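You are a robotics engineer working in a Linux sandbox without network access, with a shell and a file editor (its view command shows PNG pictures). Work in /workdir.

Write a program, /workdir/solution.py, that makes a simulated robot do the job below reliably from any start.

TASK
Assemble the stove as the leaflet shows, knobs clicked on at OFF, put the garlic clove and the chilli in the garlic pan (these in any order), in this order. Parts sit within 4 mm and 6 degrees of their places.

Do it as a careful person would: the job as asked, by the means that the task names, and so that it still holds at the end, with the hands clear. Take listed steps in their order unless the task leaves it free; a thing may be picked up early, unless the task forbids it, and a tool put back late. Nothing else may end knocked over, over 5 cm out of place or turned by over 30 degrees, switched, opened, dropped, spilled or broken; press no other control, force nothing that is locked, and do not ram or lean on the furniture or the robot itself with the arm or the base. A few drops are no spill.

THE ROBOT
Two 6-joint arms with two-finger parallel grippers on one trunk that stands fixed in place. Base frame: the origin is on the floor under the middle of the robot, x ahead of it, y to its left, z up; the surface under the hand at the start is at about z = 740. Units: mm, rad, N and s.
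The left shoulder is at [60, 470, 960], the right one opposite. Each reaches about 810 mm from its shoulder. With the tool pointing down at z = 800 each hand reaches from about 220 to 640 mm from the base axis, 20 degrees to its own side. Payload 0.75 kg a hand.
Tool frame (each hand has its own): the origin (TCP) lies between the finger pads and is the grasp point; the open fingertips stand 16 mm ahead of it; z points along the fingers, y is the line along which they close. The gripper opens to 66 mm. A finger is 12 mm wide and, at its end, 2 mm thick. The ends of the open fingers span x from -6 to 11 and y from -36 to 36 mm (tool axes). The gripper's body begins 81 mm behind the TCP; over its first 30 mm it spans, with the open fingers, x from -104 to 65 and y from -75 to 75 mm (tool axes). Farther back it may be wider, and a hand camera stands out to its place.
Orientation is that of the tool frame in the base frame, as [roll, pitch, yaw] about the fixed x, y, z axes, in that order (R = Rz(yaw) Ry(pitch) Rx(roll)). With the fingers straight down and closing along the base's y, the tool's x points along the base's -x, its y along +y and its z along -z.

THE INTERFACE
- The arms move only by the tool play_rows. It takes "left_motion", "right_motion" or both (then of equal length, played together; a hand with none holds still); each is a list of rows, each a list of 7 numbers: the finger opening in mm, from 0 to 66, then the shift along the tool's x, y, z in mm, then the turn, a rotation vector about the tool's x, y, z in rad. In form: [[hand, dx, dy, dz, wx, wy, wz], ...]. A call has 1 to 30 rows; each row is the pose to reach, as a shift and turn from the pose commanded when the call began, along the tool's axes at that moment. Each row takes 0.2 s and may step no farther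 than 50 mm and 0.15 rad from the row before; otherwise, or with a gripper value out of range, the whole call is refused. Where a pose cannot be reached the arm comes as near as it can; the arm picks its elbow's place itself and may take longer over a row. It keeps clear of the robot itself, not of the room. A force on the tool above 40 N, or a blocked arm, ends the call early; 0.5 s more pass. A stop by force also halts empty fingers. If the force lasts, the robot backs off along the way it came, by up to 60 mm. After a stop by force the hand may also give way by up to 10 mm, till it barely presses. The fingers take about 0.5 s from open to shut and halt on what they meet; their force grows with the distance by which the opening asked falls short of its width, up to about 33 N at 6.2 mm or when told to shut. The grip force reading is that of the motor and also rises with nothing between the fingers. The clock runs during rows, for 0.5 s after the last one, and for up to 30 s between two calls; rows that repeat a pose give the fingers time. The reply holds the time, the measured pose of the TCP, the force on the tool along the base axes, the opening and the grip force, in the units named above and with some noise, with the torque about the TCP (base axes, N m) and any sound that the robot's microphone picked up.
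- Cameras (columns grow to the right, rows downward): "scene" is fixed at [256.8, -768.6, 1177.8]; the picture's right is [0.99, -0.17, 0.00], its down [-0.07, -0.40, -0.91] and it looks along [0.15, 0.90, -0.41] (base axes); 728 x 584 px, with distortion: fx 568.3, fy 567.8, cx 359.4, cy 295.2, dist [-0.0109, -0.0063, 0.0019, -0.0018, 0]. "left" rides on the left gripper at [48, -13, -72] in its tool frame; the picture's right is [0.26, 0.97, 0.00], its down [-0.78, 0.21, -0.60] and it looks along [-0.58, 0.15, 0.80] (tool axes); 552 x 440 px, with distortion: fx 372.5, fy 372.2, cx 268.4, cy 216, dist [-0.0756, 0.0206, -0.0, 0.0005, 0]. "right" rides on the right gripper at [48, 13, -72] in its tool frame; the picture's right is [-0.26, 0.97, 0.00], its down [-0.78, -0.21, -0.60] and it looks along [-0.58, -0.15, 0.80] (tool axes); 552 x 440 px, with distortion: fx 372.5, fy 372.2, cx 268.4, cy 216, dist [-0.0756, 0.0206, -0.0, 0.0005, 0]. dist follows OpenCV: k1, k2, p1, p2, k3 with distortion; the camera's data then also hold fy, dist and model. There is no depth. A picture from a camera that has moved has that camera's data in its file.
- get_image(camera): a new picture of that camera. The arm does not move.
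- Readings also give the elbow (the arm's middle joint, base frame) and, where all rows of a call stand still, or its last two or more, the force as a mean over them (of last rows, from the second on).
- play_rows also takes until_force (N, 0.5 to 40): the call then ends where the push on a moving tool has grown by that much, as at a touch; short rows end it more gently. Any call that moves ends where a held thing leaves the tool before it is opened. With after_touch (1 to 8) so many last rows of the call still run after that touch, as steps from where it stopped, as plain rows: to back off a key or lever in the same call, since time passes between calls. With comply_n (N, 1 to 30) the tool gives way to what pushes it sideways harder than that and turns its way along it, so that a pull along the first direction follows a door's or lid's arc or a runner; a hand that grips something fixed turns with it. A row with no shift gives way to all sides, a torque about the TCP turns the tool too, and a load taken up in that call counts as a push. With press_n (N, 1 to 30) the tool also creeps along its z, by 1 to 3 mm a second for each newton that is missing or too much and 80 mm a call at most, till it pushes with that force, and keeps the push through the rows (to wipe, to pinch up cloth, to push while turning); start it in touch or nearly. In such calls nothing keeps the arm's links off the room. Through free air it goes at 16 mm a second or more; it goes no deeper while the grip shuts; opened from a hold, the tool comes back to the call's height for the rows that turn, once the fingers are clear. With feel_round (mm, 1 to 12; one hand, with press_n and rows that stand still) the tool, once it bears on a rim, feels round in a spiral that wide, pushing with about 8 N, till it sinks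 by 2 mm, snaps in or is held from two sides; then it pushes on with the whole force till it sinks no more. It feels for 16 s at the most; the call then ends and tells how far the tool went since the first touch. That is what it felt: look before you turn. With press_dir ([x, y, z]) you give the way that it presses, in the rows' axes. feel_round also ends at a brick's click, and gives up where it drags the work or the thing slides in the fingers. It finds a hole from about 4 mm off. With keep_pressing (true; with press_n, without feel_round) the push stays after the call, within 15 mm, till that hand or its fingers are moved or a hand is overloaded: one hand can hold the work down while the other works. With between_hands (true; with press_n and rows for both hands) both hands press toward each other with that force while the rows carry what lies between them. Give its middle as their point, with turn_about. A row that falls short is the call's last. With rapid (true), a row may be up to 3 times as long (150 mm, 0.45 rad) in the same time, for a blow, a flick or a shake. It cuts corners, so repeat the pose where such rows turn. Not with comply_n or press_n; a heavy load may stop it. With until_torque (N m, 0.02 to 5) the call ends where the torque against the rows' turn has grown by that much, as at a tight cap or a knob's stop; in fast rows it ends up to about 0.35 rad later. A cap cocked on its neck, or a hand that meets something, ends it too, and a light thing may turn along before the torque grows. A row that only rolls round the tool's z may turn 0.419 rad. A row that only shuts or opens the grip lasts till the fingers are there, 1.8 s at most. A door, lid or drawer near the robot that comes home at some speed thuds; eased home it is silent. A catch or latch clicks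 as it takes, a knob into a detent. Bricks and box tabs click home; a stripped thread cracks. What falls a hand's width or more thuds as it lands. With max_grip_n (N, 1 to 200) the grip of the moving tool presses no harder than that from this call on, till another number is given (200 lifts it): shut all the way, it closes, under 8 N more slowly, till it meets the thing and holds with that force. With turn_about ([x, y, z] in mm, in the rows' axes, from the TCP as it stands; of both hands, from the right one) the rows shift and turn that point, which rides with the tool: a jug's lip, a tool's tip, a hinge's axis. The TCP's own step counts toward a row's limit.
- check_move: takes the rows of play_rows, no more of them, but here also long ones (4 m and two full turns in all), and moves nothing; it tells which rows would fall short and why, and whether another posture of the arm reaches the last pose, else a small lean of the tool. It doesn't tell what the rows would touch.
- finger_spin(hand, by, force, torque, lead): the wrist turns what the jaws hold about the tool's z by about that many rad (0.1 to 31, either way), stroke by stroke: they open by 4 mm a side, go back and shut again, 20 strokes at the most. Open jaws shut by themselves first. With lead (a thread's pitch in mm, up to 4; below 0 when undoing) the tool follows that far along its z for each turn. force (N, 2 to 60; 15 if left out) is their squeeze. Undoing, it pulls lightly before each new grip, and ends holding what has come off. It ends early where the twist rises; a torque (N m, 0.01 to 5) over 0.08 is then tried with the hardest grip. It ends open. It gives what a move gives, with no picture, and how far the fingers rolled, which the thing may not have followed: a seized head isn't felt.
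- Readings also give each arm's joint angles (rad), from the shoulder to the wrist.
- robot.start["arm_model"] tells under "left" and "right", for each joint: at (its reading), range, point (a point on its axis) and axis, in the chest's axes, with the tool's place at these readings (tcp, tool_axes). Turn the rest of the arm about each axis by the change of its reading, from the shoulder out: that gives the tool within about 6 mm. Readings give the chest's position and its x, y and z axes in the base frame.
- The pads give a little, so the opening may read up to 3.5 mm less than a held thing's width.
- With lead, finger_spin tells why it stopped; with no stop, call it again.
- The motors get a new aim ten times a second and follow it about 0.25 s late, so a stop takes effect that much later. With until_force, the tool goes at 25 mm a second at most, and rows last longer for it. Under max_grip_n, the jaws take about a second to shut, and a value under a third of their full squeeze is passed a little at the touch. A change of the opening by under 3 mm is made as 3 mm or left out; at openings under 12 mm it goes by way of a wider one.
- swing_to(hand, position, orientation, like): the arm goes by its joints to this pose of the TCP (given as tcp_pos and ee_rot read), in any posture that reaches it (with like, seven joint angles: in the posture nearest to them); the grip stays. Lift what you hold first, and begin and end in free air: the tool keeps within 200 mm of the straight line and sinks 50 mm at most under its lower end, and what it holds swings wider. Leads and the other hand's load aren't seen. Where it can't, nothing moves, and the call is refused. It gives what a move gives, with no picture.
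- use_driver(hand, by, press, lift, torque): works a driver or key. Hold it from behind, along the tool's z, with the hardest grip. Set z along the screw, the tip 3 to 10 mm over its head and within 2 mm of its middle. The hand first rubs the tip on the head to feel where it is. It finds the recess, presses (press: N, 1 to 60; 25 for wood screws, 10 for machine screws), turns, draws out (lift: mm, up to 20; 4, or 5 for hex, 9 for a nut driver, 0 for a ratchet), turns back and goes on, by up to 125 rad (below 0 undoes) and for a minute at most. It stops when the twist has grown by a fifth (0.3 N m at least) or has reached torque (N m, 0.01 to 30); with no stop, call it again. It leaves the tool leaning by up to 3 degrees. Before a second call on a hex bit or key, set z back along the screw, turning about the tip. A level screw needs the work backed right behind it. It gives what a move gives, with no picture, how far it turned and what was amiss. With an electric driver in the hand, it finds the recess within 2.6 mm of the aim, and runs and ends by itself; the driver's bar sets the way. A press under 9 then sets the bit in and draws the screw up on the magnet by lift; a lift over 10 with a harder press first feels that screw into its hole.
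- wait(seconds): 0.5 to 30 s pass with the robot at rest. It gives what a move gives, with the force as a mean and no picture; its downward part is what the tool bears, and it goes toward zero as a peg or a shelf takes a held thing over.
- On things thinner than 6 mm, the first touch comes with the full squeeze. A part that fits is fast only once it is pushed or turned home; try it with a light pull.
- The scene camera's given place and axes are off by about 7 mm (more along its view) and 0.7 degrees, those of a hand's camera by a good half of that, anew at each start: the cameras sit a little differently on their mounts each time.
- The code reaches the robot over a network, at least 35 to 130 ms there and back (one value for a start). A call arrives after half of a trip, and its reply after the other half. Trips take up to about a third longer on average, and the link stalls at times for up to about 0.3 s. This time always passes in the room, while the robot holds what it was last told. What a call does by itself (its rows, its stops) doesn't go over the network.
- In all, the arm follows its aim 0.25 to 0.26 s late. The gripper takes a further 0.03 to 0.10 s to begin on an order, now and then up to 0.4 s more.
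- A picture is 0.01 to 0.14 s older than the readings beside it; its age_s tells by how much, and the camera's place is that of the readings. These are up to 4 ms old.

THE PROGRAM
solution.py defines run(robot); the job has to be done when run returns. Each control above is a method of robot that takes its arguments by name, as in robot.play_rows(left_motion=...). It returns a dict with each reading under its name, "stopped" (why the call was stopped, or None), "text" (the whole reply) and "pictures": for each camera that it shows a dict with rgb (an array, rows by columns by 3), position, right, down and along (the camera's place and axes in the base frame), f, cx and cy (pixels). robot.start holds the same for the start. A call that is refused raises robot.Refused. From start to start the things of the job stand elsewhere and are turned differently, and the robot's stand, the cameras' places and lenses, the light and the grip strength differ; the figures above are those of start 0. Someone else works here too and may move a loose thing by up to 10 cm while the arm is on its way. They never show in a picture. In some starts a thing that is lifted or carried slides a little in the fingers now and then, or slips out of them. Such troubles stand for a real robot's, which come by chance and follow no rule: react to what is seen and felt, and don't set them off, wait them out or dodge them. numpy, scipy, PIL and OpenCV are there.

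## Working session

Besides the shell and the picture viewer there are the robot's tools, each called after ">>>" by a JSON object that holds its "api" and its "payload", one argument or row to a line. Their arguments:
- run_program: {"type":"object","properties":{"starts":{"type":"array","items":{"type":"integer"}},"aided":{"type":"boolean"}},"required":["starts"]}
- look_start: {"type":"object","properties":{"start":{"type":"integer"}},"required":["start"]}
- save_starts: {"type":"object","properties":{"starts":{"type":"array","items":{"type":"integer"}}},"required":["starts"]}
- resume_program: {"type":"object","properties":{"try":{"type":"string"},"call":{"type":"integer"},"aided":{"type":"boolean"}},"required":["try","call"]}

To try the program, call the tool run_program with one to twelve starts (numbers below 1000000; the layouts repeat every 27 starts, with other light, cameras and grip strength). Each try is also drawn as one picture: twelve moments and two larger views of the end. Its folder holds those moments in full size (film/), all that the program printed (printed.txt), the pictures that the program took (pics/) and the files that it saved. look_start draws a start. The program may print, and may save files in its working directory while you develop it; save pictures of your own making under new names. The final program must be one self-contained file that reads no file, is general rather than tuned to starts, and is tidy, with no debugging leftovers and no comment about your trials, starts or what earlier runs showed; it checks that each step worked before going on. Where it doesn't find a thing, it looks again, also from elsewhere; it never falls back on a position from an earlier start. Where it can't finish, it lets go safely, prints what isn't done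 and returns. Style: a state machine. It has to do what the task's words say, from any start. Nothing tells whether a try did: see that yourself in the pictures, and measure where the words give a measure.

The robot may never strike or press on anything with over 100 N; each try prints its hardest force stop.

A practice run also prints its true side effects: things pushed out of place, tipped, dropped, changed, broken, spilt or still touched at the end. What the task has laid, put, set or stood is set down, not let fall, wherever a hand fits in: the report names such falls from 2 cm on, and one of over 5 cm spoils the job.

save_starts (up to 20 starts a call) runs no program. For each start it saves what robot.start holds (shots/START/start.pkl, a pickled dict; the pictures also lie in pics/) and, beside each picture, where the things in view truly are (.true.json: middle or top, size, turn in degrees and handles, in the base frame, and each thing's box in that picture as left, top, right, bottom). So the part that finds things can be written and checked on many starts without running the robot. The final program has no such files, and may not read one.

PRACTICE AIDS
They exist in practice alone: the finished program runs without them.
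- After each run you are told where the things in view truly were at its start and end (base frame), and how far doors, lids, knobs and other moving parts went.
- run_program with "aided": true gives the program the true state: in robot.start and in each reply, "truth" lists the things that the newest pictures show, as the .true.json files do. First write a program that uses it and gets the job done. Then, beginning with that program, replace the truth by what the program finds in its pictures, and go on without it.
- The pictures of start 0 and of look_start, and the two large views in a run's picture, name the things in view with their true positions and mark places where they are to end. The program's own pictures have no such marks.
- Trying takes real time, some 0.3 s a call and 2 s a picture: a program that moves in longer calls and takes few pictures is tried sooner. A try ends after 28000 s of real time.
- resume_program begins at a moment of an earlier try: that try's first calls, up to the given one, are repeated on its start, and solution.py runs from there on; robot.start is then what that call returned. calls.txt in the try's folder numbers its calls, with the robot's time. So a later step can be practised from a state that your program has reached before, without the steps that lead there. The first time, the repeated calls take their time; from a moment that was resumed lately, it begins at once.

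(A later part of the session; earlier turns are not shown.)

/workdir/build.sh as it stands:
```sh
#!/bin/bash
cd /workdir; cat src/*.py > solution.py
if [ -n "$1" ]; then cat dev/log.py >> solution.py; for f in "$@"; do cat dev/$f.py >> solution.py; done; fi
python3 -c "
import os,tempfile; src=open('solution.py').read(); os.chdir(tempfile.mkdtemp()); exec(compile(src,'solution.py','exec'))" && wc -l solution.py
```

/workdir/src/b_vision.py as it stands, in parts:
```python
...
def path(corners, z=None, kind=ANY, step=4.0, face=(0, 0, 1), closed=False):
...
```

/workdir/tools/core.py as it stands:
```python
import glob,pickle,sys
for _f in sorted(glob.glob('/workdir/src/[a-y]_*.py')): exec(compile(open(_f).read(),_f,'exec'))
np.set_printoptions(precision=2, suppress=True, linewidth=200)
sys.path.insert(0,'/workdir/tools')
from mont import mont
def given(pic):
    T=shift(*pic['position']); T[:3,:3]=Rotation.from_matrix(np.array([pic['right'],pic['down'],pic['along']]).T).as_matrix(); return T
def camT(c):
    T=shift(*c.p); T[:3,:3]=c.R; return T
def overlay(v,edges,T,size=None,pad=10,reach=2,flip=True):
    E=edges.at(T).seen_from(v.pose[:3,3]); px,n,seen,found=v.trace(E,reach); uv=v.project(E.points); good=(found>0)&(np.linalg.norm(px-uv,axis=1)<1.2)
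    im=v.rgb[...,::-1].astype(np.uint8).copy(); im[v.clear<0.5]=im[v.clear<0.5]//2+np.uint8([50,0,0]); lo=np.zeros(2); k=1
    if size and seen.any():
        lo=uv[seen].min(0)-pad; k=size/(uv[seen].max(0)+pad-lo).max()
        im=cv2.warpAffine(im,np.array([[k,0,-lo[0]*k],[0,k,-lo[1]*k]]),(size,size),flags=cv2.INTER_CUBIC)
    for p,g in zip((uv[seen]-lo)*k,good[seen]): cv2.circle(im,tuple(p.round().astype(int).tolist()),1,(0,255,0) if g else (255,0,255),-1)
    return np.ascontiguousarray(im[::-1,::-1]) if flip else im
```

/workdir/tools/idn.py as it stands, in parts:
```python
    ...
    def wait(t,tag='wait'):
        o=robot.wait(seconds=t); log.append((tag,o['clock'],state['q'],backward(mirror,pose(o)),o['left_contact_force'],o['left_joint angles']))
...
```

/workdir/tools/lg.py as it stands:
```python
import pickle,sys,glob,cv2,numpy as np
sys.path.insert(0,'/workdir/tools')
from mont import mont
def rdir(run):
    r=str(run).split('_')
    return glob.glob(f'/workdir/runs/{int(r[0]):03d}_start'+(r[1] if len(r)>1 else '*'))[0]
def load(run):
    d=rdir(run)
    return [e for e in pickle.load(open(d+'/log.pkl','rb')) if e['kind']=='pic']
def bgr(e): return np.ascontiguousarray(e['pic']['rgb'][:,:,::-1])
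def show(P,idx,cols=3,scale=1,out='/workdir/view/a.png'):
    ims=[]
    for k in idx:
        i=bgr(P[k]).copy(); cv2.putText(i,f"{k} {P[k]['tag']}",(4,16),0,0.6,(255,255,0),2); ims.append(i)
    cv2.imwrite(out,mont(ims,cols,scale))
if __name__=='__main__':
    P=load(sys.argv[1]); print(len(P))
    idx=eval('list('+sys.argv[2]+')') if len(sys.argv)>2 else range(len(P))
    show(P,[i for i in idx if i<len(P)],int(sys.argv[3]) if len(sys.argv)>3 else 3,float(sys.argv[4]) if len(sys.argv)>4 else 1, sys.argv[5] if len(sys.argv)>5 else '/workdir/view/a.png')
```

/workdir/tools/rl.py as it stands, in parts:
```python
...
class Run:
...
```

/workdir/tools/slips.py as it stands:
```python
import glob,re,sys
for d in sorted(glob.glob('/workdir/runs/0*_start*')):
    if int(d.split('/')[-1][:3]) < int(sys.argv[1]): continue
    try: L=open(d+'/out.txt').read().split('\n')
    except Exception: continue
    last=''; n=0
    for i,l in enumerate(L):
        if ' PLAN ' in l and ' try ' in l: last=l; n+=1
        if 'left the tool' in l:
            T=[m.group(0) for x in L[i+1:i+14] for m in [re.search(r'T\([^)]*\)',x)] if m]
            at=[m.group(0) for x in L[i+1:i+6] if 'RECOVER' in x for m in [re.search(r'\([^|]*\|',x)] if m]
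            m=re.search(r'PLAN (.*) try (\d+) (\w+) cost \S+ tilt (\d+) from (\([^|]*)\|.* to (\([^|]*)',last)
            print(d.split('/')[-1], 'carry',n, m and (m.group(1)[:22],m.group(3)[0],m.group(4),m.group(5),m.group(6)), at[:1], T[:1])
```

>>> {"api": "run_program", "payload": {
  "starts": [960],
  "aided": true
}}

```text
start 960: the program ran to its end; ended at 1519 s after 821 calls; force stops 0; side effects: none; picture: runs/044_start960/film.png
truly, at the start (base frame, mm): table stove body middle [460.0, 276.0, 780.0], turned -91.0 degrees; drip bowl middle [633.0, -109.0, 757.0], turned -90.0 degrees; large burner head middle [336.0, -64.0, 766.0], turned -90.0 degrees; large burner cap middle [438.0, -226.0, 749.0], turned -90.0 degrees; pan support middle [611.0, 679.0, 761.0], turned -92.0 degrees; drip bowl middle [461.0, -109.0, 757.0], turned -90.0 degrees; small burner head middle [673.0, -229.0, 766.0], turned -90.0 degrees; small burner cap middle [336.0, -144.0, 749.0], turned -90.0 degrees; pan support middle [403.0, 687.0, 761.0], turned -92.0 degrees; stirring spoon middle [583.0, -292.0, 757.0], turned -90.0 degrees; garlic pan middle [707.0, 241.0, 770.0], turned -90.0 degrees; stove knob middle [336.0, -219.0, 756.0], turned -65.0 degrees; stove knob middle [336.0, -284.0, 756.0], turned -130.0 degrees; garlic clove middle [509.0, -229.0, 753.0], turned -20.0 degrees; pan top [707.0, 305.0, 744.0], turned -90.0 degrees; chilli middle [594.0, -227.0, 752.0], turned 5.0 degrees
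truly, at the end (base frame, mm): table stove body middle [460.0, 276.0, 780.0], turned -91.0 degrees; drip bowl middle [496.0, 147.0, 805.0], turned -74.0 degrees; large burner cap middle [497.0, 405.0, 827.0], turned 180.0 degrees; pan support middle [494.0, 146.0, 827.0], turned 179.0 degrees; drip bowl middle [496.0, 403.0, 805.0], turned -44.0 degrees; pan support middle [497.0, 405.0, 827.0], turned -90.0 degrees; stirring spoon middle [461.0, 276.0, 816.0], turned -90.0 degrees; garlic pan middle [456.0, 94.0, 874.0], turned -124.0 degrees; stove knob middle [357.0, 407.0, 823.0], turned -91.0 degrees; stove knob middle [355.0, 147.0, 823.0], turned -90.0 degrees; garlic clove middle [479.0, 162.0, 857.0], turned 46.0 degrees; pan top [492.0, 147.0, 848.0], turned -124.0 degrees; chilli middle [491.0, 129.0, 856.0], turned -12.0 degrees; dishcloth middle [414.0, -503.0, 753.0], its own corners [[555.0, -469.0, 741.0], [495.0, -614.0, 741.0], [299.0, -498.0, 741.0], [350.0, -342.0, 741.0]], 41% lying open; grate tray middle [507.0, 683.0, 746.0], turned -92.0 degrees; burner parts tray middle [508.0, -174.0, 746.0], turned -90.0 degrees
All done.
```

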